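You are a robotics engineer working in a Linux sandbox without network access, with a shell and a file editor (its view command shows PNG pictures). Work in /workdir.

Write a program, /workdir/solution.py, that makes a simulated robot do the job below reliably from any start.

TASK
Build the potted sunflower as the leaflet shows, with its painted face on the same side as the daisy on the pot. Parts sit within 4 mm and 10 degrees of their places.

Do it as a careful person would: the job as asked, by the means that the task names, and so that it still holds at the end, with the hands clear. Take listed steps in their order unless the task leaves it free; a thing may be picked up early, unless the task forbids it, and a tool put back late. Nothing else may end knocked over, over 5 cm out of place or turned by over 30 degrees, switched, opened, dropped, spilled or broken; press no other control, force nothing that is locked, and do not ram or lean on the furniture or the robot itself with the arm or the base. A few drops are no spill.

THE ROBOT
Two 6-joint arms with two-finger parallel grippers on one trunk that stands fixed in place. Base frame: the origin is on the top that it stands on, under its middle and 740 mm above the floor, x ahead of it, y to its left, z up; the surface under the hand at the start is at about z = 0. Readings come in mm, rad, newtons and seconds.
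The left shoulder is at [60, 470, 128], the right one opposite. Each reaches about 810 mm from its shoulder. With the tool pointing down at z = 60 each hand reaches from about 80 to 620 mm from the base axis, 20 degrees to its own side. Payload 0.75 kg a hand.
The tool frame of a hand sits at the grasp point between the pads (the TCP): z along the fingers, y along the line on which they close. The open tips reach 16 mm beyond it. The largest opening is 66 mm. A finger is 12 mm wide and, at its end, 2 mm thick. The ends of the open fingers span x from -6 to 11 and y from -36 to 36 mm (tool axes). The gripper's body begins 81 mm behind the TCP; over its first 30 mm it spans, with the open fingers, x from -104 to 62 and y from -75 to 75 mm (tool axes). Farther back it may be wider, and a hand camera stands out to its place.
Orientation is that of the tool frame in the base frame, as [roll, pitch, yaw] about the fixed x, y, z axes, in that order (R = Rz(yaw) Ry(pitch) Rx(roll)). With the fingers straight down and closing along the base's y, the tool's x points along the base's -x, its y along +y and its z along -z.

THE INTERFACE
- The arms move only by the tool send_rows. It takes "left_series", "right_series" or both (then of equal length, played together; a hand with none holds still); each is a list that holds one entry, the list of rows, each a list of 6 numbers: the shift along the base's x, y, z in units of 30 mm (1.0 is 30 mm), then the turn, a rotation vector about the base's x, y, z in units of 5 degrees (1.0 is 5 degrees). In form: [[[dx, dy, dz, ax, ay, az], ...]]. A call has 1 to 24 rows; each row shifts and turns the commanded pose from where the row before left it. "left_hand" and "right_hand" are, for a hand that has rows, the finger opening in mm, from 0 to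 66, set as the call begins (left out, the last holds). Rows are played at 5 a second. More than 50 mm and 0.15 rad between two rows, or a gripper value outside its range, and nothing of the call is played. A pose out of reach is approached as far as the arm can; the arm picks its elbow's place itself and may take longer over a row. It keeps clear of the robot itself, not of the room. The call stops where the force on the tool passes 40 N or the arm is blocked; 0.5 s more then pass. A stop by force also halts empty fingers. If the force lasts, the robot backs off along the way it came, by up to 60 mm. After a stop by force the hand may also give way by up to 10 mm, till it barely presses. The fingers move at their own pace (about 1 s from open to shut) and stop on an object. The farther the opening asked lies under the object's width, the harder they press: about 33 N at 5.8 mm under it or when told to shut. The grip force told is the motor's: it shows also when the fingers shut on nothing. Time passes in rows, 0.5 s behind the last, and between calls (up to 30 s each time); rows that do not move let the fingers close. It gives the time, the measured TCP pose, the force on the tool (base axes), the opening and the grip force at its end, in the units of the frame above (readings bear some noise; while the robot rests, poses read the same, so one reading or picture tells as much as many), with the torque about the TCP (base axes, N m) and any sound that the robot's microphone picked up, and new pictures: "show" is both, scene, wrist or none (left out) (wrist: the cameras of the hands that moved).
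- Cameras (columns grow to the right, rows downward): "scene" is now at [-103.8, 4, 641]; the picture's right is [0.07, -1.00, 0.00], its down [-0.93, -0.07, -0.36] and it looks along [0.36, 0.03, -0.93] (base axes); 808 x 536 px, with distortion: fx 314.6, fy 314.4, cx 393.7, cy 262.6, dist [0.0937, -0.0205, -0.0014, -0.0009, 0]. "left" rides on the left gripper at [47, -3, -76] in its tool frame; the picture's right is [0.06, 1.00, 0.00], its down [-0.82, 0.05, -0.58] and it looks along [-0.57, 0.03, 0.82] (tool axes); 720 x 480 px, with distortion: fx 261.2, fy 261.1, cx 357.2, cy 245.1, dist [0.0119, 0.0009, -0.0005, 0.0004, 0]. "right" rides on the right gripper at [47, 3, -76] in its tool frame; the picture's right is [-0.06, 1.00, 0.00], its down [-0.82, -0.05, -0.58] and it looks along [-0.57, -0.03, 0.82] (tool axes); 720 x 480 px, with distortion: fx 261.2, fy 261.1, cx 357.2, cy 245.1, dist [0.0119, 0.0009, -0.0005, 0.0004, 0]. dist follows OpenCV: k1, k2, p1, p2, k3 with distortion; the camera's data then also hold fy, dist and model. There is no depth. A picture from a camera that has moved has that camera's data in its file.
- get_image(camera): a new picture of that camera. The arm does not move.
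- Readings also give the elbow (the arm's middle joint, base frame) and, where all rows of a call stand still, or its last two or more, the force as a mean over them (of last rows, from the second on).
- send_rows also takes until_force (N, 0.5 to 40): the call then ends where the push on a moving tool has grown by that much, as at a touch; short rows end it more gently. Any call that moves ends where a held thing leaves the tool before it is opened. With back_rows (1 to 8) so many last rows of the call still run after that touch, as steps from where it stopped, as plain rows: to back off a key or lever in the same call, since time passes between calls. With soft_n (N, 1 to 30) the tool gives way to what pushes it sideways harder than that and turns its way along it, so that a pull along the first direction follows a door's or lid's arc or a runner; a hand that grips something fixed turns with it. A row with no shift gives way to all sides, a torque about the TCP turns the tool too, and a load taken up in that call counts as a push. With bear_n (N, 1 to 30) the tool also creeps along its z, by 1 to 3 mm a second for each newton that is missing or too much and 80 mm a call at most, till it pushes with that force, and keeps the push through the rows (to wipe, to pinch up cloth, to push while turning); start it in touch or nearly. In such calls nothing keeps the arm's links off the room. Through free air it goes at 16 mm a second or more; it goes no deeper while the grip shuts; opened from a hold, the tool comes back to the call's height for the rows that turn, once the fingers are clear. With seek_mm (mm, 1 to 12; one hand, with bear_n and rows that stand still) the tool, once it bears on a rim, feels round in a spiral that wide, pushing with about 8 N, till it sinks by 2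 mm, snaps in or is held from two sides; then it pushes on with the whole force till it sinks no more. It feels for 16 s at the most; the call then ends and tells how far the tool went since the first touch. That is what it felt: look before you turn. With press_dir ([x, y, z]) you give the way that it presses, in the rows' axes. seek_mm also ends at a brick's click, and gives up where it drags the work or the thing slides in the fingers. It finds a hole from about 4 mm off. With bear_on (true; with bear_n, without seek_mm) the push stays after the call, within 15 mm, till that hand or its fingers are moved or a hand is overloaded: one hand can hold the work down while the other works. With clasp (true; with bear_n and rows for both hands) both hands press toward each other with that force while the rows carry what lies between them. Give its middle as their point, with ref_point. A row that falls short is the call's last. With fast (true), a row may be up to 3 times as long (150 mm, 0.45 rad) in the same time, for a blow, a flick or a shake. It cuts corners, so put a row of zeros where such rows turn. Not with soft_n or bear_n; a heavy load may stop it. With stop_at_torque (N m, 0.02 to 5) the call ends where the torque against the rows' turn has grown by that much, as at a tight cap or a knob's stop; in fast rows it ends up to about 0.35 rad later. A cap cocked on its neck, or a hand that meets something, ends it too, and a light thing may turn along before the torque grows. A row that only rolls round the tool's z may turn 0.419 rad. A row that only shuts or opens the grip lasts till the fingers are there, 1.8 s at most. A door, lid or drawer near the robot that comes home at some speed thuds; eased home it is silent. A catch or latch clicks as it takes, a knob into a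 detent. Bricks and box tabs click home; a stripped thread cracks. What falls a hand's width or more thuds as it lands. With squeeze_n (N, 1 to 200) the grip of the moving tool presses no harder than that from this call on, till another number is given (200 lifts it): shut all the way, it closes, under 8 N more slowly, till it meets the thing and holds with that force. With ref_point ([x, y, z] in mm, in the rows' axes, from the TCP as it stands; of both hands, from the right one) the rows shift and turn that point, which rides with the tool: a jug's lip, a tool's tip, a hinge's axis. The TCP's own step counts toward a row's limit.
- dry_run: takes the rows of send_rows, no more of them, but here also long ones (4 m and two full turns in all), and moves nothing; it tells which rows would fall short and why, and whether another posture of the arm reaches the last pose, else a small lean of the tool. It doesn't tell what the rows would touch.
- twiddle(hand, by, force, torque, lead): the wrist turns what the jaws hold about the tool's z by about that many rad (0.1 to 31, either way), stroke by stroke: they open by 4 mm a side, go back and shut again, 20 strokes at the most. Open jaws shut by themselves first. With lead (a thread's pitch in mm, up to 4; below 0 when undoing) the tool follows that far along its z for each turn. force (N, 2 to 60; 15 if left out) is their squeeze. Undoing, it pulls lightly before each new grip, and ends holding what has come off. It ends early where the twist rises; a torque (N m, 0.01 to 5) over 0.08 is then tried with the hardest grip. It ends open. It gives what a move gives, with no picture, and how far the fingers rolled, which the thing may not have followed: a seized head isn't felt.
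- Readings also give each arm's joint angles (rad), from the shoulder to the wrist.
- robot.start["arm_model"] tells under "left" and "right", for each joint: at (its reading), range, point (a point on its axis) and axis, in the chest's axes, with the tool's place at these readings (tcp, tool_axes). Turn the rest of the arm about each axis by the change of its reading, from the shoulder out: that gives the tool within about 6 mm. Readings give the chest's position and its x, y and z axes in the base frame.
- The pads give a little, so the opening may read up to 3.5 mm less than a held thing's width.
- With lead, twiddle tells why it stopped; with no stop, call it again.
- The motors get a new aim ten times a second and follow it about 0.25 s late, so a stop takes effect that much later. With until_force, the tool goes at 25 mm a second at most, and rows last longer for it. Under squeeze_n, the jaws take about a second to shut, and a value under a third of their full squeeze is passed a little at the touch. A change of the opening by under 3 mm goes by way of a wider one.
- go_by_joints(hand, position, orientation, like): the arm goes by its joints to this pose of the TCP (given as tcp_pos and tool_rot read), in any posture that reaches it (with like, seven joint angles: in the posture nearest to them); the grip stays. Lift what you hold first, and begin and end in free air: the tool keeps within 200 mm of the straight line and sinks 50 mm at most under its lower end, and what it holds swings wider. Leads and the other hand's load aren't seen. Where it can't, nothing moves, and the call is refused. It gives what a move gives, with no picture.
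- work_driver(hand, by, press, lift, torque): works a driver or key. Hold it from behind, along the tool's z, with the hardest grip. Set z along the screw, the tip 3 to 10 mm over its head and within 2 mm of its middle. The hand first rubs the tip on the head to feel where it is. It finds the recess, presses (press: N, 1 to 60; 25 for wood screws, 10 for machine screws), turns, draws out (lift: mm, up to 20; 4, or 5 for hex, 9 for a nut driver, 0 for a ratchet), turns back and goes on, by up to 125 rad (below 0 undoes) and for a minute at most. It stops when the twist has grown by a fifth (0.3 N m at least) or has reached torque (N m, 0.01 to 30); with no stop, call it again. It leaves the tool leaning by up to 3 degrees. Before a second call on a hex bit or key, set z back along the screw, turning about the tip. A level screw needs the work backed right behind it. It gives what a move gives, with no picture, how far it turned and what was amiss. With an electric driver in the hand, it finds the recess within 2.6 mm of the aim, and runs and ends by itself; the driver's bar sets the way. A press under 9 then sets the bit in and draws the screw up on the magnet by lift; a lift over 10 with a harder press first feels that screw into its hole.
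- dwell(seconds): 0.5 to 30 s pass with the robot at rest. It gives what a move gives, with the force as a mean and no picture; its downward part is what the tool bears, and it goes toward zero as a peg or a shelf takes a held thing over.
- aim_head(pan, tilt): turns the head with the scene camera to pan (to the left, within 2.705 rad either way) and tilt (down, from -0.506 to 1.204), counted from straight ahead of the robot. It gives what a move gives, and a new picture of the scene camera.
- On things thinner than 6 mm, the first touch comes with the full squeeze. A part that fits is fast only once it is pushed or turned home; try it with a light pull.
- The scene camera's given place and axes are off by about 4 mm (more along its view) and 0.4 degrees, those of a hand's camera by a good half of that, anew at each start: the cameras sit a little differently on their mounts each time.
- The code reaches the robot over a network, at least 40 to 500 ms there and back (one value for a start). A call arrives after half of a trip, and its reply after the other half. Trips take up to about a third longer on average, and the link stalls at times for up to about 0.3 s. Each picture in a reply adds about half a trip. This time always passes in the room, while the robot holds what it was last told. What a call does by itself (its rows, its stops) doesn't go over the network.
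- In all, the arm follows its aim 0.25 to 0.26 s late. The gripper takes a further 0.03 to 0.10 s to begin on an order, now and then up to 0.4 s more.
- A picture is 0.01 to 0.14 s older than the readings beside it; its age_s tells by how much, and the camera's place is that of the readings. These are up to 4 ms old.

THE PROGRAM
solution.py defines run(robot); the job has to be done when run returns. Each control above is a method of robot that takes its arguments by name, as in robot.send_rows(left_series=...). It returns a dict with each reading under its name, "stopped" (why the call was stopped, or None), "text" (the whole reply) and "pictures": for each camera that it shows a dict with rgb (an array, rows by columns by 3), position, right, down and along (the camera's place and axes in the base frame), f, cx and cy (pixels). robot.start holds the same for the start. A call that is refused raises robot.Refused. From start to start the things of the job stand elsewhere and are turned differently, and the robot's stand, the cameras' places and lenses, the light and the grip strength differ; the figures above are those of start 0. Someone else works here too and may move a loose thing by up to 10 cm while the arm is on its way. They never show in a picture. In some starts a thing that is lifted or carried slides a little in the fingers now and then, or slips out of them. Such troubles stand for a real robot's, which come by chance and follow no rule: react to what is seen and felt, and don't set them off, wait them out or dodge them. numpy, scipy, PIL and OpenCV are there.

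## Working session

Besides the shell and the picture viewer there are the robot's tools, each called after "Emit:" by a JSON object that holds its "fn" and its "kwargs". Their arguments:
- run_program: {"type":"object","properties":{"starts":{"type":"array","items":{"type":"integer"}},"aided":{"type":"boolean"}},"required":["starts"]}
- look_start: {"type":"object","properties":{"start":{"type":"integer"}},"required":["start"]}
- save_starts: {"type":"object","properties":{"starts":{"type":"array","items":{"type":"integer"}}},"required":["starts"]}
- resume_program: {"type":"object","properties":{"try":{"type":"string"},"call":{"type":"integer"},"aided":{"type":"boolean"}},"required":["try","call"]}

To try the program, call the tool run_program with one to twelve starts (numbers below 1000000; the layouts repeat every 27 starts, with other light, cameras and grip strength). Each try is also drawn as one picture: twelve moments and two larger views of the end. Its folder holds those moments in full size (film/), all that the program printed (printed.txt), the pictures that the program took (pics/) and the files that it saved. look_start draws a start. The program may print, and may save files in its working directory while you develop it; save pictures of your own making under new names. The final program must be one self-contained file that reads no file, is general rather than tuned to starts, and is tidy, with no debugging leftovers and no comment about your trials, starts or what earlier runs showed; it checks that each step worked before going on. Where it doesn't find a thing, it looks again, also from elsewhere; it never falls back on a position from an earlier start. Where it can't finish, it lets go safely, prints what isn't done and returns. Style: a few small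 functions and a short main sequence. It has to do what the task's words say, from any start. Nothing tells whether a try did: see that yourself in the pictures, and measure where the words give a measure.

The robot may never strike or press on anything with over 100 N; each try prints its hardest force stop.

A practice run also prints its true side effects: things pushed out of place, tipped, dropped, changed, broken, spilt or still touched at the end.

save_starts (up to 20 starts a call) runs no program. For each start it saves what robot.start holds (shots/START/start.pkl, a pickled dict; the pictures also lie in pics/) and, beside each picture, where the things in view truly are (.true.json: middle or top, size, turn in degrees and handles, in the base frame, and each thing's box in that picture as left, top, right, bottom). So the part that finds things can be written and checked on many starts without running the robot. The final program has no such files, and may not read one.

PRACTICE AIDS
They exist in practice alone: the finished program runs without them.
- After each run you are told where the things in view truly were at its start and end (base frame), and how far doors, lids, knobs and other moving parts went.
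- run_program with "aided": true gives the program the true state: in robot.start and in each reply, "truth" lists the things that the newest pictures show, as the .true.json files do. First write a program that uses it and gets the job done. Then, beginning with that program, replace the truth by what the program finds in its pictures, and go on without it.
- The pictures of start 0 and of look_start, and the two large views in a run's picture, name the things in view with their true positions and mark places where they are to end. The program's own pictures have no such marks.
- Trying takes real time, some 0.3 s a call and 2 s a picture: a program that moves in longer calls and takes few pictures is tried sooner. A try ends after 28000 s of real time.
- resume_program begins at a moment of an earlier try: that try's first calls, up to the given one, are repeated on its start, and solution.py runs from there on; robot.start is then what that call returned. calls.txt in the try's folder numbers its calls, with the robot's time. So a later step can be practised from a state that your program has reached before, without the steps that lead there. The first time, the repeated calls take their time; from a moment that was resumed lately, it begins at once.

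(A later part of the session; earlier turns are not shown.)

```bash
cd /workdir && cat src/e_plan.py src/f_find.py
```

```text
# ---------------------------------------------------------------- moving among the things

OPEN = 66
FINGER_SKIN, HAND_SKIN = skin(fingers(0)[2:], 4), skin(HAND, 10)
LIMB_SKIN = skin([(0, None, block(*[(-40, 40)] * 3, bevel=20))], 18)


class Bench:
    """The robot, and what is known of the things in front of it."""

    def __init__(self, robot):
        self.robot, self.reading, self.dice = robot, robot.start, np.random.default_rng(0)
        self.arms = self.left, self.right = Arm(self, "left"), Arm(self, "right")
        self.casts = {camera: cast_of(picture) for camera, picture in robot.start["pictures"].items()}
        self.things, self.built = {"robot": Thing(MAST + SHOULDERS, pose())}, []
        self.tried = []                        # the tool's poses in the grasps chosen so far
        self.walls = np.array([680, 595])      # the walls stand beyond these x and y
        self.head = loose(0.4, 4)              # how the head's camera lies off its reading
        self.steady = True                     # whether the pot is known to be where it was measured

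    def other(self, arm):
        return self.left if arm is self.right else self.right

    def load(self, arm):
        return [thing for thing in self.things.values() if thing.arm is arm]

    def call(self, control, **arguments):
        """Calls the robot and keeps its readings; a call that is cut short is trouble."""
        try:
            self.reading = getattr(self.robot, control)(**arguments)
        except self.robot.Refused as refusal:
            raise Trouble(f"a call was refused: {refusal}") from refusal
        if self.reading["stopped"] or "out of reach" in self.reading["text"]:
            for arm in self.arms:
                arm.command = arm.joints()
                if f"{arm.side} hand out of reach" in self.reading["text"]:
                    arm.barred = np.vstack([arm.barred, arm.joints()])
            raise Trouble(self.reading["stopped"] or "a pose was out of reach")

    def shot(self, camera, arm=None):
        return Shot(self.reading["pictures"][camera], self.reading, self.arms, arm, self.casts[camera])

    def shoot(self, *arms):
        """A picture from the camera of each of these hands."""
        self.call("send_rows", **{arm.side + "_series": [[[0] * 6]] for arm in arms}, show="wrist")
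        return [self.shot(arm.side, arm) for arm in arms]

    def overview(self):
        self.call("aim_head", pan=0.0, tilt=1.1)
        shot = self.shot("scene")
        shot.slack = self.head
        return shot


def hand_points(bench, arm, opening=None, without=()):
    """Points of an arm's load, fingers and hand, in its tool frame."""
    apart = Y * (arm.read("grip_width") if opening is None else opening) / 2
    return np.vstack([moved(thing.local(), thing.points()) for thing in bench.load(arm) if thing not in without]
                     + [(FINGER_SKIN + apart) * [1, side, 1] for side in (-1, 1)] + [HAND_SKIN])


def bulk(bench, arm, joints):
    """Points of a whole arm at these joint angles."""
    tool, _, elbow, wrist = arm.posture(joints)
    limbs = np.vstack([np.linspace(arm.shoulder, elbow, 6), np.linspace(elbow, wrist, 6)])
    return np.vstack([moved(tool, hand_points(bench, arm))] + [LIMB_SKIN + limb for limb in limbs])


class Room:
    """What one arm has to keep clear of: the things, and the other arm where it is and where it is bound."""
    ALONG = np.linspace(0, 1, 8)[:, None]

    def __init__(self, bench, arm, opening=None, without=(), bound=()):
        other, self.arm, self.walls = bench.other(arm), arm, bench.walls
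        things = [thing for thing in bench.things.values() if not thing.arm and thing not in without]
        self.tree = cKDTree(np.vstack([moved(thing.pose(), thing.points()) for thing in things]
                                      + [bulk(bench, other, joints) for joints in [other.joints(), *bound]]),
                            leafsize=32, compact_nodes=False, balanced_tree=False)
        self.hand = hand_points(bench, arm, opening, without)
        self.body = np.arange(len(self.hand)) >= len(self.hand) - len(HAND_SKIN)
        self.cells, self.cell_of = np.unique(np.round(self.hand / 20) * 20, axis=0, return_inverse=True)

    def distances(self, points, limit):
        return np.minimum(self.tree.query(points, distance_upper_bound=limit)[0], points[:, 2] + 3)

    def clearance(self, joints, enough=20, fine=1.0):
        """The arm's least distance from anything, up to enough; that of the fingers and their load counts fine times."""
        tool, axes, elbow, wrist = self.arm.posture(joints)
        cells, (x, y, _), upper = moved(tool, self.cells), axes[1], elbow - self.arm.shoulder
        near = (self.distances(cells, enough + 24) < enough + 24)[self.cell_of.ravel()]
        hand = self.distances(moved(tool, self.hand[near]), enough + 6)
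        heel = elbow[1] + 0.2 * x * upper[2] + 38 * abs(y) + 12      # the back corner of the upper arm
        return min(np.where(self.body[near], hand - 6, hand * fine).min(initial=enough),
                   self.distances(elbow + self.ALONG * (wrist - elbow), enough + 48).min() - 48,
                   cdist(cells, elbow - self.ALONG * upper).min() - 65,
                   (self.walls - cells[:, :2]).min() - 10, 5 * (self.walls[1] - heel),
                   (wrist - self.arm.shoulder) @ [y, -x, 0] - 110,
                   span(self.arm.barred, joints).min(initial=np.inf) - 30)

    def rise(self, joints):
        """The joint angles straight above these at which the arm is clear, or as high as it reaches."""
        tool = self.arm.true(joints)
        for height in range(10, 160, 10):
            higher = self.arm.solve(lifted(tool, height))
            if higher is None or height > 35 and self.clearance(joints) > 17:
                break
            joints = higher
        return joints

    def comfort(self, tool, headroom=36):
        """How much room the arm has, from things and from its joints' limits, on its way down to a pose."""
        room = 16
        for height in np.linspace(0, headroom, headroom // 12 + 1):
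            joints = self.arm.solve(lifted(tool, height))
            if joints is None or room < 4:
                return -1
            room = min(room, self.clearance(joints, 16, 2.5), 3 + 80 * min(*joints - Arm.LOWEST, *Arm.HIGHEST - joints))
        return room


def route(bench, room, goal, margin, trials):
    """Joint angles that lead to the goal clear of everything, or None; ways are grown from both ends."""
    arm, ends = room.arm, np.array([room.arm.joints(), goal])
    tight, trees = [room.clearance(end, margin + 2) - 2 for end in ends], [[[end]] for end in ends]

    def clear(a, b):
        way = bench.dice.permutation(np.linspace(a, b, int(span(a, b) / 15) + 2))
        return all(room.clearance(joints, margin) >= min(margin, *(tight + 0.15 * span(ends, joints))) for joints in way)

    for trial in range(trials):
        own, others = trees[trial % 2], trees[1 - trial % 2]
        way = own[bench.dice.integers(len(own))]
        if trial:
            tool, (up, back) = arm.true(way[-1]), bench.dice.uniform(-30, 110, 2).clip(0)
            via = way[-1] + arm.toward(lifted(tool @ pose(shift=-back * Z), up), way[-1])
            way = way + [np.clip(bench.dice.normal(via, min(0.2, 0.005 * trial)), Arm.LOWEST + 0.2, Arm.HIGHEST)]
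            if not clear(*way[-2:]):
                continue
            own.append(way)
        for other in sorted(others, key=lambda other: span(other[-1], way[-1]))[:2]:
            if clear(way[-1], other[-1]):
                corners = other + way[::-1] if trial % 2 else way + other[::-1]
                for index in range(len(corners) - 2, 0, -1):
                    if clear(corners[index - 1], corners[index + 1]):
                        del corners[index]
                return corners[1:]
    return None


def travel(bench, arm, goal):
    """Takes the arm to these joint angles."""
    room = Room(bench, arm)
    corners = goal is not None and (route(bench, room, goal, 20, 300) or route(bench, room, goal, 10, 500))
    if not corners:
        raise Trouble(f"the {arm.side} arm finds no clear way")
    arm.follow(corners)


def withdraw(bench, arm):
    """Lifts the hand straight out from among the things, gently at first if it holds something."""
    top = arm.true(Room(bench, arm, None if bench.load(arm) else OPEN).rise(arm.joints()))
    if bench.load(arm) and not arm.glide(lifted(arm.tool(), min(28, gap(top, arm.tool())[5])), 6, 22):
        raise Trouble(f"the {arm.side} hand is held down")
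    arm.glide(top, 15, 22)
    if not bench.load(arm):
        arm.grip(OPEN)


def upright(heading, lean, point):
    """A tool pose with the fingers down, swung by the lean toward the heading."""
    return pose(heading * Z, point) @ pose((180 - lean) * Y)


def park(bench, arm):
    """Takes the arm out of the way and out of the head's view of the things."""
    goal = arm.solve(upright(0, 0, (310, np.sign(arm.shoulder[1]) * 440, 290)))
    if span(goal, arm.joints()) > 60:
        travel(bench, arm, goal)


def park_both(bench):
    for arm in sorted(bench.arms, key=lambda arm: len(bench.load(arm))):
        park(bench, arm)


def look(bench, arm, point, distance, elevation, seen=(), margin=15, flat=None, rolled=0, bound=()):
    """Takes a picture of a point from about this distance and elevation, from another side than before.

    A flat thing is not to be seen edge-on, and the place has to be out of the way of where the other arm is bound.
    """
    room, staying, wishes, ways = Room(bench, arm), Room(bench, arm, bound=bound), [], 0
    sides = [shot.camera()[:2, 3] - point[:2] for shot in seen]
    for _ in range(700):
        heading, roll = bench.dice.uniform(-180, 180, 2)
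        farther, steeper = abs(bench.dice.normal(0, 55)), bench.dice.normal(0, 14)
        ray = pose(heading * Z, point) @ pose((90 + elevation + steeper) * Y) @ pose(roll * Z, (0, 0, -distance - farther))
        apart = [abs((heading - np.degrees(np.arctan2(-y, -x)) + 180) % 360 - 180) for x, y in sides]
        cost = farther / 40 + abs(steeper) / 12 + abs(roll - rolled) / 120 - min([80] + [min(a, 200 - a) for a in apart]) / 20
        if flat:
            cost += max(0, 40 - abs((heading - yaw_of(flat.pose()) + 90) % 180 - 90)) / 5
        wishes.append((cost, ray))
    for _, ray in sorted(wishes, key=first):
        joints = arm.solve(ray @ pose(20 * Y) @ pose(shift=-CAMERA))
        sight = np.linspace(ray[:3, 3], point, 12)[:7]
        if ways < 8 and joints is not None and staying.clearance(joints, margin) >= margin and room.distances(sight, 16).min() > 15:
            corners, ways = route(bench, room, joints, margin + 5, 80), ways + 1
            if corners:
                arm.follow(corners)
                return bench.shoot(arm)[0]
    raise Trouble(f"the {arm.side} hand finds no place to look from")


# ---------------------------------------------------------------- finding the things

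def resting(shape, turn, level=4):
    """The pose of a shape that is turned over like this and lies on a level."""
    frame = pose(turn)
    return lifted(frame, level - min(moved(frame, corners)[:, 2].min() for _, _, corners in shape))


def lying(shape, turns, spacing):
    return [(resting(shape, turn), range(0, 360 if norm(turn) % 180 else 180, spacing)) for turn in turns]


KINDS = {   # name: shape, tint of its patch, and the poses and yaws in which it may stand or lie
    "leaflet": (LEAFLET, "clay", [(pose(), range(-126, -53, 3))]),
    "pot": (POT, "clay", [(pose(), [0])]),
    "disc": (DISC, "yellow", [(pose(shift=70 * Z), range(-180, 0, 8))]),
    "leaves": (LEAVES, "green", lying(LEAVES, [REST, 24 * Y, 90 * X, 180 * X], 12)),
    "stem": (STEM, "green", [(resting(STEM, REST, 11), [0, 45])] + lying(STEM, [94 * X], 8)),
    "clip": (CLIP, "green", lying(CLIP, [REST, 71 * Y, 97 * X, 180 * X], 20)),
}
ON_BENCH = [0.01, 0.01, 30, 8, 8, 0.01]      # spreads of a pose: three turns in degrees, then three shifts


def share(counts):
    """What part of the outline in view lies on edges."""
    total, matched = np.sum(counts, axis=0)
    return matched / max(total, 30)


def match(bench, shots, spreads, starts=8):
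    """Fits things, each within its spread, to pictures; starts afresh while the worst one fits poorly."""
    sights, best = [(shot, thing) for shot in shots for thing in spreads], (-1, [])
    guesses = [thing.doubt(Guess(spread)) for thing, spread in spreads.items()]
    unknowns = guesses + [shot.slack for shot in shots]
    for _ in range(starts):
        counts = fit(sights, guesses, bench.things.values(), reaches=(12, 8, 6, 4, 3, 2, 2))
        shares = [share(counts[index::len(guesses)]) for index in range(len(guesses))]
        best = max(best, (min(shares), [guess.value.copy() for guess in unknowns]), key=first)
        if min(shares) > 0.6:
            break
        guess = guesses[np.argmin(shares)]
        guess.value = bench.dice.normal(0, 1.5 * guess.spread)
    for guess, value in zip(unknowns, best[1]):
        guess.value = value * (best[0] > 0.45)
    return best[0]


def record(bench, name, thing):
    """Notes where a thing is, and with it the stand that it is still in."""
    bench.things[name], frame = thing, thing.pose()
    if name == "stem" and tilt_of(frame) < 10 and frame[2, 3] < 20:
        bench.things["board"] = Thing(BOARD, pose(((yaw_of(frame) + 45) % 90 - 45) * Z, frame[:3, 3] * [1, 1, 0]))
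    if name == "disc" and abs(frame[2, 3] - 70) < 10:
        bench.things["holder"] = Thing(HOLDER, pose(yaw_of(frame) * Z, frame[:3, 3] * [1, 1, 0]))


def wide_views(bench, from_head):
    """Pictures of the bench, as many as are asked for: from the head and from the free hands."""
    if from_head:
        yield bench.overview()
    for x, y in ((150, -200), (150, 200), (150, 0), (0, -150), (0, 150), (330, -330), (330, 300)):
        arm = bench.left if y > 0 else bench.right
        if not bench.load(arm):
            shot = look(bench, arm, np.array([x, y, 0.0]), 380, 75, margin=35)
            park(bench, arm)
            yield shot
    yield bench.overview()


def survey(bench, wanted, others=(), from_head=True):
    """Finds things roughly, and looks on from elsewhere till the wanted ones are among them."""
    missing = [name for name in KINDS if name in wanted or name in others]
    for shot in wide_views(bench, from_head):
        for name in list(missing):
            known = [thing for key, thing in bench.things.items() if key not in missing or key == "leaflet" != name]
            found = candidates(shot, *KINDS[name], known)
            if found and found[0][0] > 0.42:
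                record(bench, name, Thing(KINDS[name][0], found[0][1]))
                missing.remove(name)
        if not set(wanted) & set(missing):
            return
    raise Trouble(f"not to be seen: {', '.join(missing)}")


def sight_fingers(bench, arm):
    """Fits the place of a hand's camera to the fingers that it sees; the best of several starts counts."""
    shot, fits = bench.shoot(arm)[0], []
    sights = [(shot, shot.hands[bench.arms.index(arm)])]
    for shift in 5 * np.vstack([np.eye(3), -np.eye(3)]):
        arm.offsets.value, arm.mount.value = np.zeros(6), np.r_[REST, shift]
        fits.append((fit(sights, [arm.mount], reaches=(16, 10, 6, 4, 2))[0, 1], arm.mount.value))
    arm.mount.value = max(fits, key=first)[1]
    return sights


def circle_pot(bench, arm):
    """Looks at the pot from all round; returns what was sighted, with a first fit of the arm's errors."""
    pot, own, misses = bench.things["pot"], [], 0
    sights = sight_fingers(bench, arm) if arm.unknown else []
    for distance, elevation, rolled in ((260, 60, 0), (230, 40, 0), (210, 65, 70), (210, 30, -50),
                                        (150, 80, 0), (200, 30, 50), (190, 60, -90), (200, 25, 150)):
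        shot = look(bench, arm, pot.centre() - 20 * Z, distance, elevation, own[-2:], 35 - 5 * min(len(own), 3), rolled=rolled)
        if aim(shot, pot, 70 if len(own) < 4 else 25, 3) > 0.4:
            own.append(shot)
            sights.append((shot, pot))
            fit(sights, arm.unknown, bench.things.values(), reaches=(8, 5, 3))
        elif (misses := misses + 1) > 1 or len(own) > 2:
            raise Trouble("the pot is not where it was seen")
    park(bench, arm)
    return sights


def daisy_turn(bench, shots):
    """By how many degrees the daisy lies off the pot's -y; if the pictures show a plain wall, it is on the side they miss."""
    pot, turns = bench.things["pot"], np.arange(-180, 180, 2)
    outward = np.c_[np.sin(np.radians(turns)), -np.cos(np.radians(turns)), 0 * turns]
    wall = moved(pot.pose(), [outward * (38.7 + height / 6) + height * Z for height in (8, 53, *range(20, 44, 2))])
    normals, white, weight = (outward - Z / 6) @ pot.pose()[:3, :3].T, 0.1, 0.3
    for shot in shots:
        rays, pixels = shot.camera()[:3, 3] - wall, shot.pixels(wall)
        clay = sample(shot.tints["clay"], pixels)
        facing = np.maximum((rays * normals).sum(2) / norm(rays, axis=2) - 0.2, 0) * clay[0] * clay[1]
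        facing *= sample(layers(shot, bench.things.values()), pixels, cv2.INTER_NEAREST) == POT[0][0]
        white, weight = white + (facing * (1 - clay))[2:].sum(0), weight + facing[2:].sum(0)
    profile = gaussian_filter1d(white / weight, 5, mode="wrap")
    best = np.argmax(profile)
    if profile[best] < np.roll(profile, -best)[25:-25].max() + 0.15:
        raise Trouble("the daisy is not to be seen")
    return turns[best]


def measure_pot(bench):
    """Finds the pot's pose and the daisy's side exactly, and any unknown errors of the arms; returns the sights."""
    pot, sights = bench.things["pot"], circle_pot(bench, bench.left) + circle_pot(bench, bench.right)
    shots, errors = [shot for shot, thing in sights if thing is pot], bench.left.unknown + bench.right.unknown
    fit(sights, [pot.doubt(Guess(ON_BENCH))] + errors, bench.things.values(), reaches=(4, 3, 2))
    hole = Thing(POT[2:], pot.pose() @ pose(daisy_turn(bench, shots) * Z))
    fit([(shot, hole) for shot in shots], [hole.doubt(Guess([0.01, 0.01, 30, 0.01, 0.01, 0.01]))], bench.things.values(), reaches=[2] * 8)
    pot.doubt(Guess(ON_BENCH))
    pot.frame = hole.pose()
    counts = fit(sights, [pot.guess] + errors, bench.things.values(), reaches=(3, 2, 2, 2))
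    if sum(share([count]) < 0.55 for count in counts) > 2 or aim(bench.overview(), pot, 8) < 0.3:
        raise Trouble("the pictures of the pot do not agree")
    return sights


def tie_arms(bench, sights):
    """Makes both arms agree about the stem as well, which fixes how each of them is turned about the pot."""
    pot, stem = bench.things["pot"], bench.things["stem"]
    marks = [(shot, stem) for shot, thing in sights if thing is pot]
    guesses = [pot.guess, stem.doubt(Guess([1, 1, 30, 8, 8, 3]))] + bench.left.unknown + bench.right.unknown
    counts = fit(marks + sights, guesses, bench.things.values(), reaches=(12, 8, 6, 4, 3, 2))
    if min(map(share, np.array_split(counts[:len(marks)], 2))) < 0.5:
        fit(sights, guesses, bench.things.values(), reaches=(4, 3, 2))
    bench.left.unknown = bench.right.unknown = []
    aim(bench.overview(), pot, 8)


def find_wall(bench):
    """Finds the dark seam between the bench and the wall on the left."""
    shot, ys = bench.shoot(bench.left)[0], np.arange(560, 700)
    strip = np.array([[[x, y, 0] for y in ys] for x in range(200, 360, 5)])
    profile = np.median(sample(shot.tints["dark"], shot.pixels(strip)), axis=0)
    ridge = gaussian_filter1d(profile, 2) - gaussian_filter1d(profile, 12)
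    if ridge.max() > 0.05:
        bench.walls[1] = ys[np.argmax(ridge)] - 5


def shows_face(shots, disc):
    """Whether the disc's -y side is the one with the yellow petals."""
    petals, votes = moved(disc.pose() @ pose(90 * X), lathe((30, 0), (36, 0), (42, 0))), 0
    for shot in shots:
        eye = moved(inv(disc.pose()), shot.camera()[:3, 3])
        votes -= eye[1] / norm(eye) * (sample(shot.tints["yellow"], shot.pixels(petals)[None]).mean() - 0.4)
    return votes > 0


def fits(shots, shape, frames, others):
    """Fits a shape to pictures from each of these poses; yields the share of its outline that fits, and the thing."""
    for frame in frames:
        thing = Thing(shape, frame)
        guess = thing.doubt(Guess([15, 0.01 if shape is DISC else 15, 15, 10, 10, 10]))
        yield share(fit([(shot, thing) for shot in shots], [guess], others, reaches=(16, 12, 8, 6, 4, 3, 2, 2))), thing


def locate(bench, name):
    """Finds a part's pose exactly, from a few pictures of the nearer hand's camera."""
    shape, rough, shots = KINDS[name][0], bench.things[name], []
    arm = bench.left if rough.centre()[1] > 0 else bench.right
    park(bench, bench.other(arm))
    for elevation in (60, 40, 50):
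        distance = 140 if shape is CLIP else 180
        shots.append(look(bench, arm, rough.centre(), distance, elevation, shots, flat=shape is DISC and rough))
        shots[-1].slack = loose(0.2, 0.8)
    del bench.things[name]
    others = list(bench.things.values())
    seen = (frame for shot in shots for _, frame in candidates(shot, *KINDS[name], others)[:3])
    _, thing = best_of(fits(shots, shape, itertools.chain([rough.pose()], seen), others), 0.8)
    quality, thing = best_of(fits(shots, shape, [thing.pose() @ pose(spin * Z) for spin in (0, 30, -30, 90)], others), 1)
    if quality < 0.55:
        raise Trouble(f"the {name} is not where it was seen")
    flip = 180 * (shape is DISC and not shows_face(shots, thing))
    record(bench, name, Thing(shape, thing.pose() @ pose(flip * Z)))
    return shots
```

```bash
cd /workdir && cat src/g_build.py; cat dev/harness.py; cat dev/lean.py
```

```text
# ---------------------------------------------------------------- building

Hold = collections.namedtuple("Hold", "point headings width back turns worth", defaults=[3])
Step = collections.namedtuple("Step", "name base entry seat rests holds")
QUARTERS, HALVES = np.outer((0, 180, 90, 270), Z), np.outer((0, 180), Z)
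STEPS = [   # the part's height in its base's frame at entry and when seated, how it may be put down, gripped and turned
    Step("stem", "pot", 72, 37, [90 * X], [Hold(105 * Z, (0, 90, 180, 270), 10, 0, QUARTERS)]),
    Step("leaves", "stem", 150, 62, [REST, 180 * X],
         [Hold(11.5 * Z, headings, 24, back, HALVES) for headings in ((0, 180), (-30, 30, 150, 210)) for back in (0, 4)]),
    Step("clip", "stem", 150, 134, [REST, 90 * Y, 90 * X, 180 * X],
         [Hold(30 * Z, (0, 180), 15.5, 0, HALVES), Hold(30 * Z, (90, 270), 39.4, 3, HALVES, 2),
          Hold(10 * Z, range(0, 360, 30), 25.8, 3, HALVES, 1.5)]),
    Step("disc", "clip", 101, 83, [REST],
         [Hold(REST, (0, 180), 1.2, 6, [REST]), Hold(REST, (0, 180), 1.2, 6, np.outer((6, -6, 20, -20, 40, -40), Y), 0.5)]),
]
IN_HAND = [1.5, 6, 4, 3, 0.6, 3]      # a held part slides and turns between the pads, but hardly any other way
LET_GO = [2, 2, 2, 4, 4, 3]
STANDING = [0.1, 0.1, 1.5, 4, 4, 0.6]
HOVER = 20                            # how high a part waits over its entry


def gape(width):
    """How far the fingers open around a part."""
    return min(max(width + 16, 28), OPEN)


def seat_of(bench, step):
    return bench.things[step.base].pose() @ pose(shift=step.seat * Z)


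def on_plant(bench, name):
    return name in bench.things and norm((bench.things[name].centre() - bench.things["pot"].centre())[:2]) < 20


def in_hand(bench, name):
    return name in bench.things and bench.things[name].arm is not None


def grasps(bench, step):
    """Yields ways to grip a part, the plainest first, each after a mark of up to 3 for the room that it leaves.

    A grasp that cannot seat the part gets under 0.5; it serves to put the part down in a better way.
    """
    thing, seat = bench.things[step.name], seat_of(bench, step)
    arms = sorted(bench.arms, key=lambda arm: norm(arm.shoulder - thing.centre()))
    for hold, arm in itertools.product(step.holds, arms):
        here, there = Room(bench, arm, gape(hold.width)), Room(bench, arm, gape(hold.width), [thing])
        tools = [upright(heading, lean, hold.point) @ pose(shift=-PAD - hold.back * Z)
                 for heading in hold.headings for lean in range(-150, 151, 5)]
        for tool in sorted(tools, key=lambda tool: (thing.pose() @ tool)[2, 2] + tool[2, 2]):
            fresh = all(norm(gap(thing.pose() @ tool, tried)) > 25 for tried in bench.tried)
            picking = min(here.comfort(thing.pose() @ tool) // 4, 3) / (1 if fresh else 4)
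            for turn in hold.turns if picking > 0 else []:
                placing = there.comfort(seat @ pose(turn) @ tool, step.entry - step.seat + HOVER + 12) // 4
                yield min(picking, hold.worth, placing) if placing > 0 else (picking - tool[2, 2]) / 10, arm, hold, tool, turn


def choose_grasp(bench, step):
    """The arm, hold and tool pose to take a part by; turns the part's frame to the way it is to be seated."""
    choice, thing = best_of(grasps(bench, step), 3), bench.things[step.name]
    if not choice:
        raise Trouble(f"no grasp of the {step.name} leaves room")
    _, arm, hold, tool, turn = choice
    bench.things[step.name] = Thing(thing.shape, thing.pose() @ pose(-turn))
    bench.tried.append(thing.pose() @ tool)
    return arm, hold, pose(turn) @ tool


def pick(bench, step):
    """Takes a part up, and checks that it is in the hand."""
    park_both(bench)
    arm, hold, grasp = choose_grasp(bench, step)
    thing = bench.things[step.name]
    above = Room(bench, arm).rise(arm.solve(thing.pose() @ grasp))
    travel(bench, arm, above)
    arm.settle(arm.true(above), 2, 5)
    if match(bench, bench.shoot(arm), {thing: [1, 1, 2, 2, 2, 1]}, 3) < 0.35:
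        raise Trouble(f"the {step.name} was moved")
    tool = thing.pose() @ grasp
    arm.grip(gape(hold.width))
    if not arm.glide(lifted(tool, 2), 12):
        raise Trouble(f"the fingers met something above the {step.name}")
    arm.settle(tool)
    arm.grip(0)
    if not hold.width - 4.5 < arm.read("grip_width") < hold.width + 2:
        arm.grip(gape(hold.width))
        raise Trouble(f"the fingers missed the {step.name}")
    frame = inv(arm.tool()) @ thing.pose()
    bench.things[step.name] = Thing(thing.shape, pose(shift=-moved(frame, hold.point)[1] * Y) @ frame, arm)
    withdraw(bench, arm)


def let_go(bench, name):
    """Loosens the grip first, so that the part comes to rest between the fingers, and then opens it."""
    thing = bench.things[name]
    bench.things[name], width = Thing(thing.shape, thing.pose()), thing.arm.read("grip_width")
    thing.arm.grip(min(width + 3.5, OPEN))
    thing.arm.grip(gape(width))


def prospect(bench, step, frame):
    """The mark of the best grasp that the held part would offer if it lay like this."""
    held, bench.things[step.name] = bench.things[step.name], Thing(KINDS[step.name][0], frame)
    choice, bench.things[step.name] = best_of(grasps(bench, step), 3), held
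    return choice[0] if choice else 0


def free_spots(bench, step, tip, shot):
    """Yields poses over a free, plain spot of the bench into which the hand can bring its part, tipped like this."""
    held, dice = bench.things[step.name], bench.dice
    room = Room(bench, held.arm)
    for turn in [*step.holds[0].turns] * 100:
        spot = np.r_[dice.uniform((60, -330), (330, 330)), 0]
        frame = pose(dice.uniform(0, 360) * Z, spot) @ resting(held.shape, tip, 12) @ pose(turn)
        around = sample(shot.tints["dark"], shot.pixels(spot + lathe((10, 0), (25, 0), (40, 0)))[None])
        if np.ptp(around) < 0.25 and room.comfort(frame @ inv(held.local())) > 12:
            yield frame


def set_down(bench, step):
    """Puts the held part where and how it offers the best new grasp, else on whatever is right below it."""
    held, shot = bench.things[step.name], bench.overview()
    frames = [frame for tip in step.rests for frame in itertools.islice(free_spots(bench, step, tip, shot), 8)]
    choice, arm = best_of(((prospect(bench, step, frame), frame) for frame in frames), 3), held.arm
    if choice:
        travel(bench, arm, arm.solve(lifted(choice[1], 18) @ inv(held.local())))
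    arm.glide(lifted(arm.tool(), -arm.tool()[2, 3]), 5, 6)
    let_go(bench, step.name)
    withdraw(bench, arm)


def sight_in(bench, name, base, shots):
    """Fits a part and a thing below it to these pictures, so that each is known relative to the other."""
    part = bench.things[name]
    for shot in shots:
        if shot.arm is not shots[-1].arm:      # the two arms never quite agree
            shot.slack.spread = loose(0.4, 3).spread
    spreads = {part: np.array(IN_HAND if part.arm else LET_GO, float), bench.things[base]: STANDING}
    if part.shape is DISC:
        spreads[part][1] = 0.01      # no turn about its own axis can be seen
    if match(bench, shots, spreads) < 0.45:
        raise Trouble(f"the {name} or the {base} is not where it should be")


def is_seated(bench, step, shots):
    """Whether these pictures show a part in its place; it cannot sit any lower than that.

    All the play in the plant adds up in the disc, so that is held against the pot.
    """
    if step.name == "disc":
        sight_in(bench, "disc", "pot", shots)
        restack(bench)
    else:
        sight_in(bench, step.name, step.base, shots)
    misses = [inv(seat_of(bench, step) @ pose(turn)) @ bench.things[step.name].pose() for turn in step.holds[0].turns]
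    miss = min(misses, key=lambda miss: norm(turn_of(miss)))
    return norm(miss[:2, 3]) < 3.5 and miss[2, 3] < 3.2 and tilt_of(miss) < 2.8 and abs(yaw_of(miss)) < 7


def place(bench, step):
    """Brings the held part over its base, lines it up under the other hand's eye and pushes it home."""
    held, base = bench.things[step.name], bench.things[step.base]
    arm, watcher, flat = held.arm, bench.other(held.arm), held.shape is DISC and held

    def tool_at(height):
        return base.pose() @ pose(shift=height * Z) @ inv(held.local())

    if not flat:
        match(bench, bench.shoot(arm), {held: IN_HAND})
    way = [arm.solve(tool_at(height)) for height in (step.entry + HOVER, step.entry, step.seat)]
    if any(joints is None or Room(bench, arm, without=[held]).clearance(joints) < 2 for joints in way):
        set_down(bench, step)
        raise Trouble(f"the {step.name} has to be gripped anew")
    travel(bench, arm, way[0])
    arm.settle(tool_at(step.entry + HOVER - 3), 2, 4)
    mouth, shots = moved(base.pose(), (step.entry - 60 * bool(flat)) * Z), []
    for bound in ([], way):
        shots.append(look(bench, watcher, mouth, 150, 30 if step.base == "pot" else 10, shots, 12, flat, bound=bound))
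    sight_in(bench, step.name, step.base, shots + bench.shoot(arm))
    for _ in range(3):
        arm.glide(tool_at(step.entry + 5), 8)
        arm.settle(tool_at(step.entry + 4), 0.7, 2)
        sight_in(bench, step.name, step.base, shots + bench.shoot(watcher, arm))
        arm.settle(tool_at(step.entry + 3), 0.45, 2)
        arm.glide(tool_at(step.entry - 12), 2, 7)
        if gap(tool_at(step.entry), arm.tool())[5] > 4:
            break
    else:
        raise Trouble(f"the {step.name} does not go in")
    arm.glide(tool_at(step.seat + 5), 7, 10)
    arm.glide(tool_at(step.seat - 3), 2, 7)
    let_go(bench, step.name)
    if flat:
        stand_up(bench, held, seat_of(bench, step))
    withdraw(bench, arm)


def lean_of(bench, seat):
    """By how many degrees the disc leans in its slot, as both hands see it."""
    slot, others = pose(shift=-50 * Z), [thing for thing in bench.things.values() if thing.shape is not DISC]
    frames = [seat @ slot @ pose(lean * X) @ inv(slot) for lean in (0, 2, -2, 4, -4)]
    quality, disc = best_of(fits(bench.shoot(*bench.arms), DISC, frames, others), 0.9)
    return abs(turn_of(inv(seat) @ disc.pose())[0]) * (quality > 0.45)


def stand_up(bench, held, seat):
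    """The disc may tip over in the play of its slot; it is gripped upright and let go again till it stays so."""
    for _ in range(8):
        if lean_of(bench, seat) < 2:
            return
        held.arm.settle(seat @ inv(held.local()), 0.7, 2)
        bench.things["disc"] = held
        held.arm.grip(0)
        let_go(bench, "disc")


def restack(bench):
    for step in STEPS[:len(bench.built)]:
        bench.things[step.name] = Thing(KINDS[step.name][0], seat_of(bench, step))


def follow_pot(bench):
    """Checks that the pot is still in its place; if it is not, finds it and the plant on it anew."""
    pot, shot = bench.things["pot"], bench.overview()
    score, shift = slide(shot, pot, layers(shot, bench.things.values()), 70)
    if score > 0.3 and norm(shift) < 3.5 and bench.steady:
        return
    bench.steady = False
    if score > 0.3:
        spot = shot.ground(shot.pixels(pot.centre()) + shift, pot.centre()[2])[0]
        bench.things["pot"] = Thing(POT, pose(shift=spot - pot.centre()) @ pot.pose())
    else:
        survey(bench, ["pot"], from_head=False)
    restack(bench)
    measure_pot(bench)
    restack(bench)
    bench.steady = True


def add(bench, step):
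    """Gets one part onto the plant."""
    park_both(bench)
    follow_pot(bench)
    astray = [name for name in KINDS if name != "pot" and not on_plant(bench, name) and not in_hand(bench, name)]
    survey(bench, {step.name} & set(astray), astray, from_head=step.name in bench.things)
    if not in_hand(bench, step.name):
        shots = locate(bench, step.name)
        if on_plant(bench, step.name) and is_seated(bench, step, shots):
            return
        pick(bench, step)
    place(bench, step)
    if not is_seated(bench, step, locate(bench, "disc") if step.name == "disc" else bench.shoot(*bench.arms)):
        raise Trouble(f"the {step.name} does not sit right")


def prepare(bench):
    """Finds everything and calibrates both arms."""
    survey(bench, [], ["leaflet"])
    park_both(bench)
    survey(bench, KINDS)
    sights = measure_pot(bench)
    survey(bench, ["stem"])
    tie_arms(bench, sights)
    find_wall(bench)


def clear_up(bench):
    for step in STEPS:
        if in_hand(bench, step.name):
            set_down(bench, step)
    park_both(bench)


def still_held(bench, thing):
    """The opening tells whether a part is between the fingers; for the thin disc it takes a picture."""
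    if thing.shape is not DISC:
        return thing.arm.read("grip_width") > 3
    return match(bench, bench.shoot(thing.arm), {thing: [1, 0.01, 3, 1, 1, 1]}, 1) > 0.4


def recover(bench):
    """Notes a part that has left the fingers, and gets both hands out from among the things."""
    for name, thing in bench.things.items():
        if thing.arm and not still_held(bench, thing):
            bench.things[name] = Thing(thing.shape, thing.pose())
    for arm in bench.arms:
        if arm.read("grip_width") < OPEN - 5:
            withdraw(bench, arm)


def persist(bench, job, *arguments):
    """Does a job, trying again after any trouble; tells whether it got done."""
    for _ in range(8):
        try:
            recover(bench)
            job(bench, *arguments)
            return True
        except (Trouble, ValueError, cv2.error) as trouble:
            print(trouble)
    return False


def run(robot):
    bench = Bench(robot)
    if persist(bench, prepare):
        for step in STEPS:
            if not persist(bench, add, step):
                break
            bench.built.append(step.name)
            restack(bench)
    persist(bench, clear_up)
    left_over = [step.name for step in STEPS[len(bench.built):]]
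    print(f"not built in: {', '.join(left_over)}" if left_over else "the sunflower is built")
# ======== development harness (not part of the final program)
import re, pickle, sys, time, traceback
np.set_printoptions(precision=1, suppress=True, linewidth=220)
TXT=open('log.txt','w'); REPLIES=[]; STATE={'n':0,'fits':0,'truth':{}, 'calls':0}
NAMES={'pot':'daisy pot','stem':'square stem','leaves':'leaf pair','clip':'disc clip','disc':'sunflower disc','leaflet':'sunflower leaflet'}
def say(*a): print(f"[{STATE['calls']} {STATE.get('t',0):.0f}s]",*a,file=TXT,flush=True)
def name_of(t): return next((k for k,v in KINDS.items() if v[0] is t.shape),'hand')
def overlay(shot,things,others=(),size=330,label=''):
    mask=layers(shot,list(things)+list(others)); pts=[]
    for t in things:
        for tint,p,px,n in outline(shot,t,mask):
            o,th=find_edges(shot,tint,px,n,2); pts+=list(zip(px,th&(abs(o)<1.2)))
    a=np.array([p for p,_ in pts]) if pts else np.array([[0,0],[720,480]]); c=(a.min(0)+a.max(0))/2; r=(a.max(0)-a.min(0)).max()/2+12
    sc=size/2/r; M=np.array([[sc,0,-(c[0]-r)*sc],[0,sc,-(c[1]-r)*sc]])
    im=cv2.warpAffine(np.ascontiguousarray(shot.lens['rgb'][...,::-1]),M,(size,size),flags=cv2.INTER_CUBIC)
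    for p,ok in pts: cv2.circle(im,tuple(np.int32((M[:,:2]@p+M[:,2])*8)),7,(255,0,0) if ok else (0,0,255),-1,cv2.LINE_AA,3)
    cv2.putText(im,label,(3,14),0,.45,(255,0,255),1)
    return im
def draw(sights,others,tag):
    shots=list(dict.fromkeys(s for s,_ in sights)); ims=[overlay(s,[t for q,t in sights if q is s],others,label=f"{tag} {s.arm.side if s.arm else ''}") for s in shots]
    cols=min(6,len(ims)); ims+=[ims[0]*0]*(-len(ims)%cols)
    cv2.imwrite(f"fit_{STATE['calls']:04d}_{STATE['fits']:03d}_{tag}.jpg",np.vstack([np.hstack(ims[i:i+cols]) for i in range(0,len(ims),cols)]))
_fit=fit
def fit(sights,guesses,others=(),**kw):
    c=_fit(sights,guesses,others,**kw); who=sys._getframe(1).f_code.co_name; who='best_fit' if who=='fits' else who; who=sys._getframe(2).f_code.co_name if who in('match',) else who; STATE['fits']+=1
    if who not in('circle_pot','sight_fingers'):
        say('fit',who,[name_of(t) for _,t in sights[:2]],' '.join(f'{b}/{a}' for a,b in c),*[g.value for g in guesses]); draw(sights,others,who)
    return c
def traced(f):
    def g(*a,**k):
        t=time.process_time()
        try: r=f(*a,**k)
        except Exception as e: say('!!',f.__name__,repr(e)); raise
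        note=''
        if f.__name__ in('survey','locate','measure_pot','tie_arms','pick','sight_in','let_go'):
            for n,th in a[0].things.items():
                T=STATE['truth'].get(NAMES.get(n))
                if T and (f.__name__=='survey' or (n in('pot','stem') and f.__name__ in('measure_pot','tie_arms')) or n in [getattr(x,k,x) for x in a[1:] if not isinstance(x,list) for k in ('name','base')]):
                    pts=np.vstack([c for _,_,c in th.shape]); mid=moved(th.pose(),(pts.min(0)+pts.max(0))/2)
                    note+=f" {n}{mid-T['centre']}y{(yaw_of(th.pose())-T['yaw']+180)%360-180:.1f}t{tilt_of(th.pose()):.1f}/{T['tilt']}"
        if f.__name__=='choose_grasp': note=f'{r[0].side} width {r[1].width} back {r[1].back} worth {r[1].worth} lean {tilt_of(r[2]@pose(180*X)):.0f}'
        if f.__name__=='find_wall': note=a[0].walls
        if f.__name__=='is_seated': m=inv(seat_of(a[0],a[1]))@a[0].things[a[1].name].pose(); note=f'{r} {m[:3,3]} {turn_of(m)}'
        if f.__name__ in('shows_face','still_held'): note=r
        if f.__name__=='daisy_turn': note=r
        say(f.__name__,[getattr(x,'name',x) for x in a[1:2] if hasattr(x,'name') or isinstance(x,str)],f'{time.process_time()-t:.1f}s',note); return r
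    return g
for _n in ('survey','locate','measure_pot','pick','place','sight_in','let_go','choose_grasp','daisy_turn','find_wall','tie_arms','is_seated','shows_face','set_down','recover','add','prepare','follow_pot','still_held','clear_up'): globals()[_n]=traced(globals()[_n])
def watched(f):
    def g(self,goal,*a,**k):
        STATE['goal']=goal; STATE['arm']=self; n=STATE['calls']; STATE['rows']=[]; r=f(self,goal,*a,**k); STATE['arm']=None
        say(' ',f.__name__,self.side,a,'->',r,STATE['calls']-n,'calls, miss',gap(self.tool(),goal),'w',self.read('grip_width'))
        if f.__name__=='glide' and a[0]<8: say('     ',' '.join(STATE['rows']))
        return r
    return g
Arm.glide=watched(Arm.glide); Arm.settle=watched(Arm.settle)
_send=Arm.send
def send(self,commands,*a,**k):
    _send(self,commands,*a,**k)
    if STATE.get('arm') is self: e=gap(self.tool(),STATE['goal']); STATE['rows'].append(f"({e[3]:.1f} {e[4]:.1f} {e[5]:.1f} F{self.read('force')[2]:.0f})")
    d=gap(self.chain(self.joints())[0],self.chain(self.command)[0])
    if norm(d[3:])>22 or norm(d[:3])>4: say('   LAG',self.side,d,self.joints()*100)
Arm.send=send
class Spy:
    def __init__(s,robot): s.robot=robot; s.start=robot.start; s.Refused=robot.Refused; s.note(robot.start)
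    def note(s,r):
        REPLIES.append(r); STATE['t']=r.get('t',0)
        for t in r.get('truth') or []:
            o=STATE['truth'].get(t['name'])
            if o and (norm(np.subtract(o['centre'],t['centre']))>2.5 or abs((o['yaw']-t['yaw']+180)%360-180)>2.5 or abs(o['tilt']-t['tilt'])>2.5): say('   TRUTH',t['name'],o['centre'],o['yaw'],o['tilt'],'->',t['centre'],t['yaw'],t['tilt'])
            STATE['truth'][t['name']]=t
        for line in r.get('text','').split('\n'):
            if not re.match(r'(t:|left_|right_|chest|head pan|left joints|right joints|stops so far|hardest press|stopped)',line): say('TEXT',line)
        if r.get('stopped'): say('STOPPED',r['stopped'])
    def __getattr__(s,n):
        def call(**k):
            r=getattr(s.robot,n)(**k); STATE['calls']+=1; s.note(r); return r
        return call
_run=run
def run(robot):
    try: _run(Spy(robot))
    except Exception: say(traceback.format_exc()); print(traceback.format_exc()[-700:])
    finally: pickle.dump(REPLIES,open('log.pkl','wb')); print('t',STATE['t'],'calls',STATE['calls'],'cpu',round(time.process_time()))
# experiment: lean measurement
def rel():
    P,D=STATE['truth']['daisy pot'],STATE['truth']['sunflower disc']; a=np.radians(-P['yaw'])
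    d=np.array([[np.cos(a),-np.sin(a)],[np.sin(a),np.cos(a)]])@np.subtract(D['centre'],P['centre'])[:2]
    return f"{d[0]:.1f} {d[1]:.1f} {D['centre'][2]:.0f} {D['tilt']-90}"
_lo=lean_of; DONE=[]
def lean_of(bench,seat):
    r=_lo(bench,seat); say('VARIANT lean',round(r,1),'truth',rel()); DONE.append((STATE['calls'],seat))
    pickle.dump(DONE,open('lean.pkl','wb'))
    return 9 if len(DONE)<5 else r
```

```bash
cd /workdir; cat tools/fake2.py; ls tools tmp | head -100; ls runs | tail -40
```

```text
"""planning with a displaced pot and a part that lies anyhow"""
__name__='x'
exec(open('/workdir/tools/fake.py').read())
def clear(W,k,f):
    sh=KINDS[k][0]; p=moved(f,skin(sh,8)); o=[Thing(KINDS[j][0],W[j]) for j in W if j!=k]+[Thing(MAST+SHOULDERS,pose())]
    o+=[Thing(BOARD,pose(shift=W['stem'][:3,3]*[1,1,0])),Thing(HOLDER,pose(yaw_of(W['disc'])*Z,W['disc'][:3,3]*[1,1,0]))]
    return cKDTree(np.vstack([moved(t.pose(),t.points()) for t in o])).query(p)[0].min()>8
mode=sys.argv[1]
for seed in map(int,sys.argv[2:]):
    rng=np.random.default_rng(seed)
    def change(W):
        if 'p' in mode:
            for _ in range(200):
                a=rng.uniform(0,6.3); f=pose(shift=rng.uniform(50,100)*np.array([np.cos(a),np.sin(a),0]))@W['pot']@pose(rng.uniform(0,360)*Z)
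                if clear(W,'pot',f): W['pot']=f; break
            LOG.append(f"pot{W['pot'][:2,3].round()} {yaw_of(W['pot']):.0f}")
        for k in ('clip','leaves'):
            if k[0] in mode:
                rests=KINDS[k][2]; rest=rests[rng.integers(1,len(rests))][0]
                for _ in range(200):
                    f=pose(rng.uniform(0,360)*Z,(rng.uniform(60,300),rng.uniform(-350,50),0))@lifted(rest,-4)
                    if clear(W,k,f): W[k]=f; break
                LOG.append(f"{k}{W[k][:2,3].round()} t{tilt_of(W[k]):.0f}")
    trial(seed%27,change)
tmp:
a.txt
b.txt
cal.py
cal13.pkl
ends.py
f0.txt
f1.txt
f2.txt
fa.txt
fb.txt
lag.pkl
m.png
m2.png
o1.txt
o2.txt
ov0.png
ov1.png
ov2.png
prof.out
prof.py
sl.pkl
src_v12
src_v13
src_v14
src_v15
t.py
t10.py
t11.py
t12.py
t13.py
t14.py
t15.py
t16.py
t17.py
t18.py
t2.py
t20.py
t21.py
t22.py
t23.py
t24.py
t25.py
t26.py
t27.py
t3.py
t4.py
t40.py
t41.py
t42.py
t43.py
t44.py
t45.py
t46.py
t47.py
t48.py
t5.py
t50.py
t51.py
t52.py
t53.py
t54.py
t6.py
t7.py
t8.py
t9.py

tools:
brief.sh
build.sh
ed.py
fake.py
fake2.py
fitkin.py
mosaic.py
overview.py
replay.py
sfm.py
shape.py
019_start11
019_start6
019_start7
019_start8
019_start9
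020_start39
020_start40
020_start42
020_start43
020_start45
020_start52
023_start39
023_start40
023_start42
023_start43
023_start45
023_start52
024_start39
024_start46
024_start48
024_start49
024_start50
024_start52
025_start1020
025_start35
025_start38
025_start51
025_start53
026_start27
026_start28
026_start29
026_start30
026_start31
026_start32
027_start33
027_start34
027_start36
027_start37
027_start41
027_start44
```

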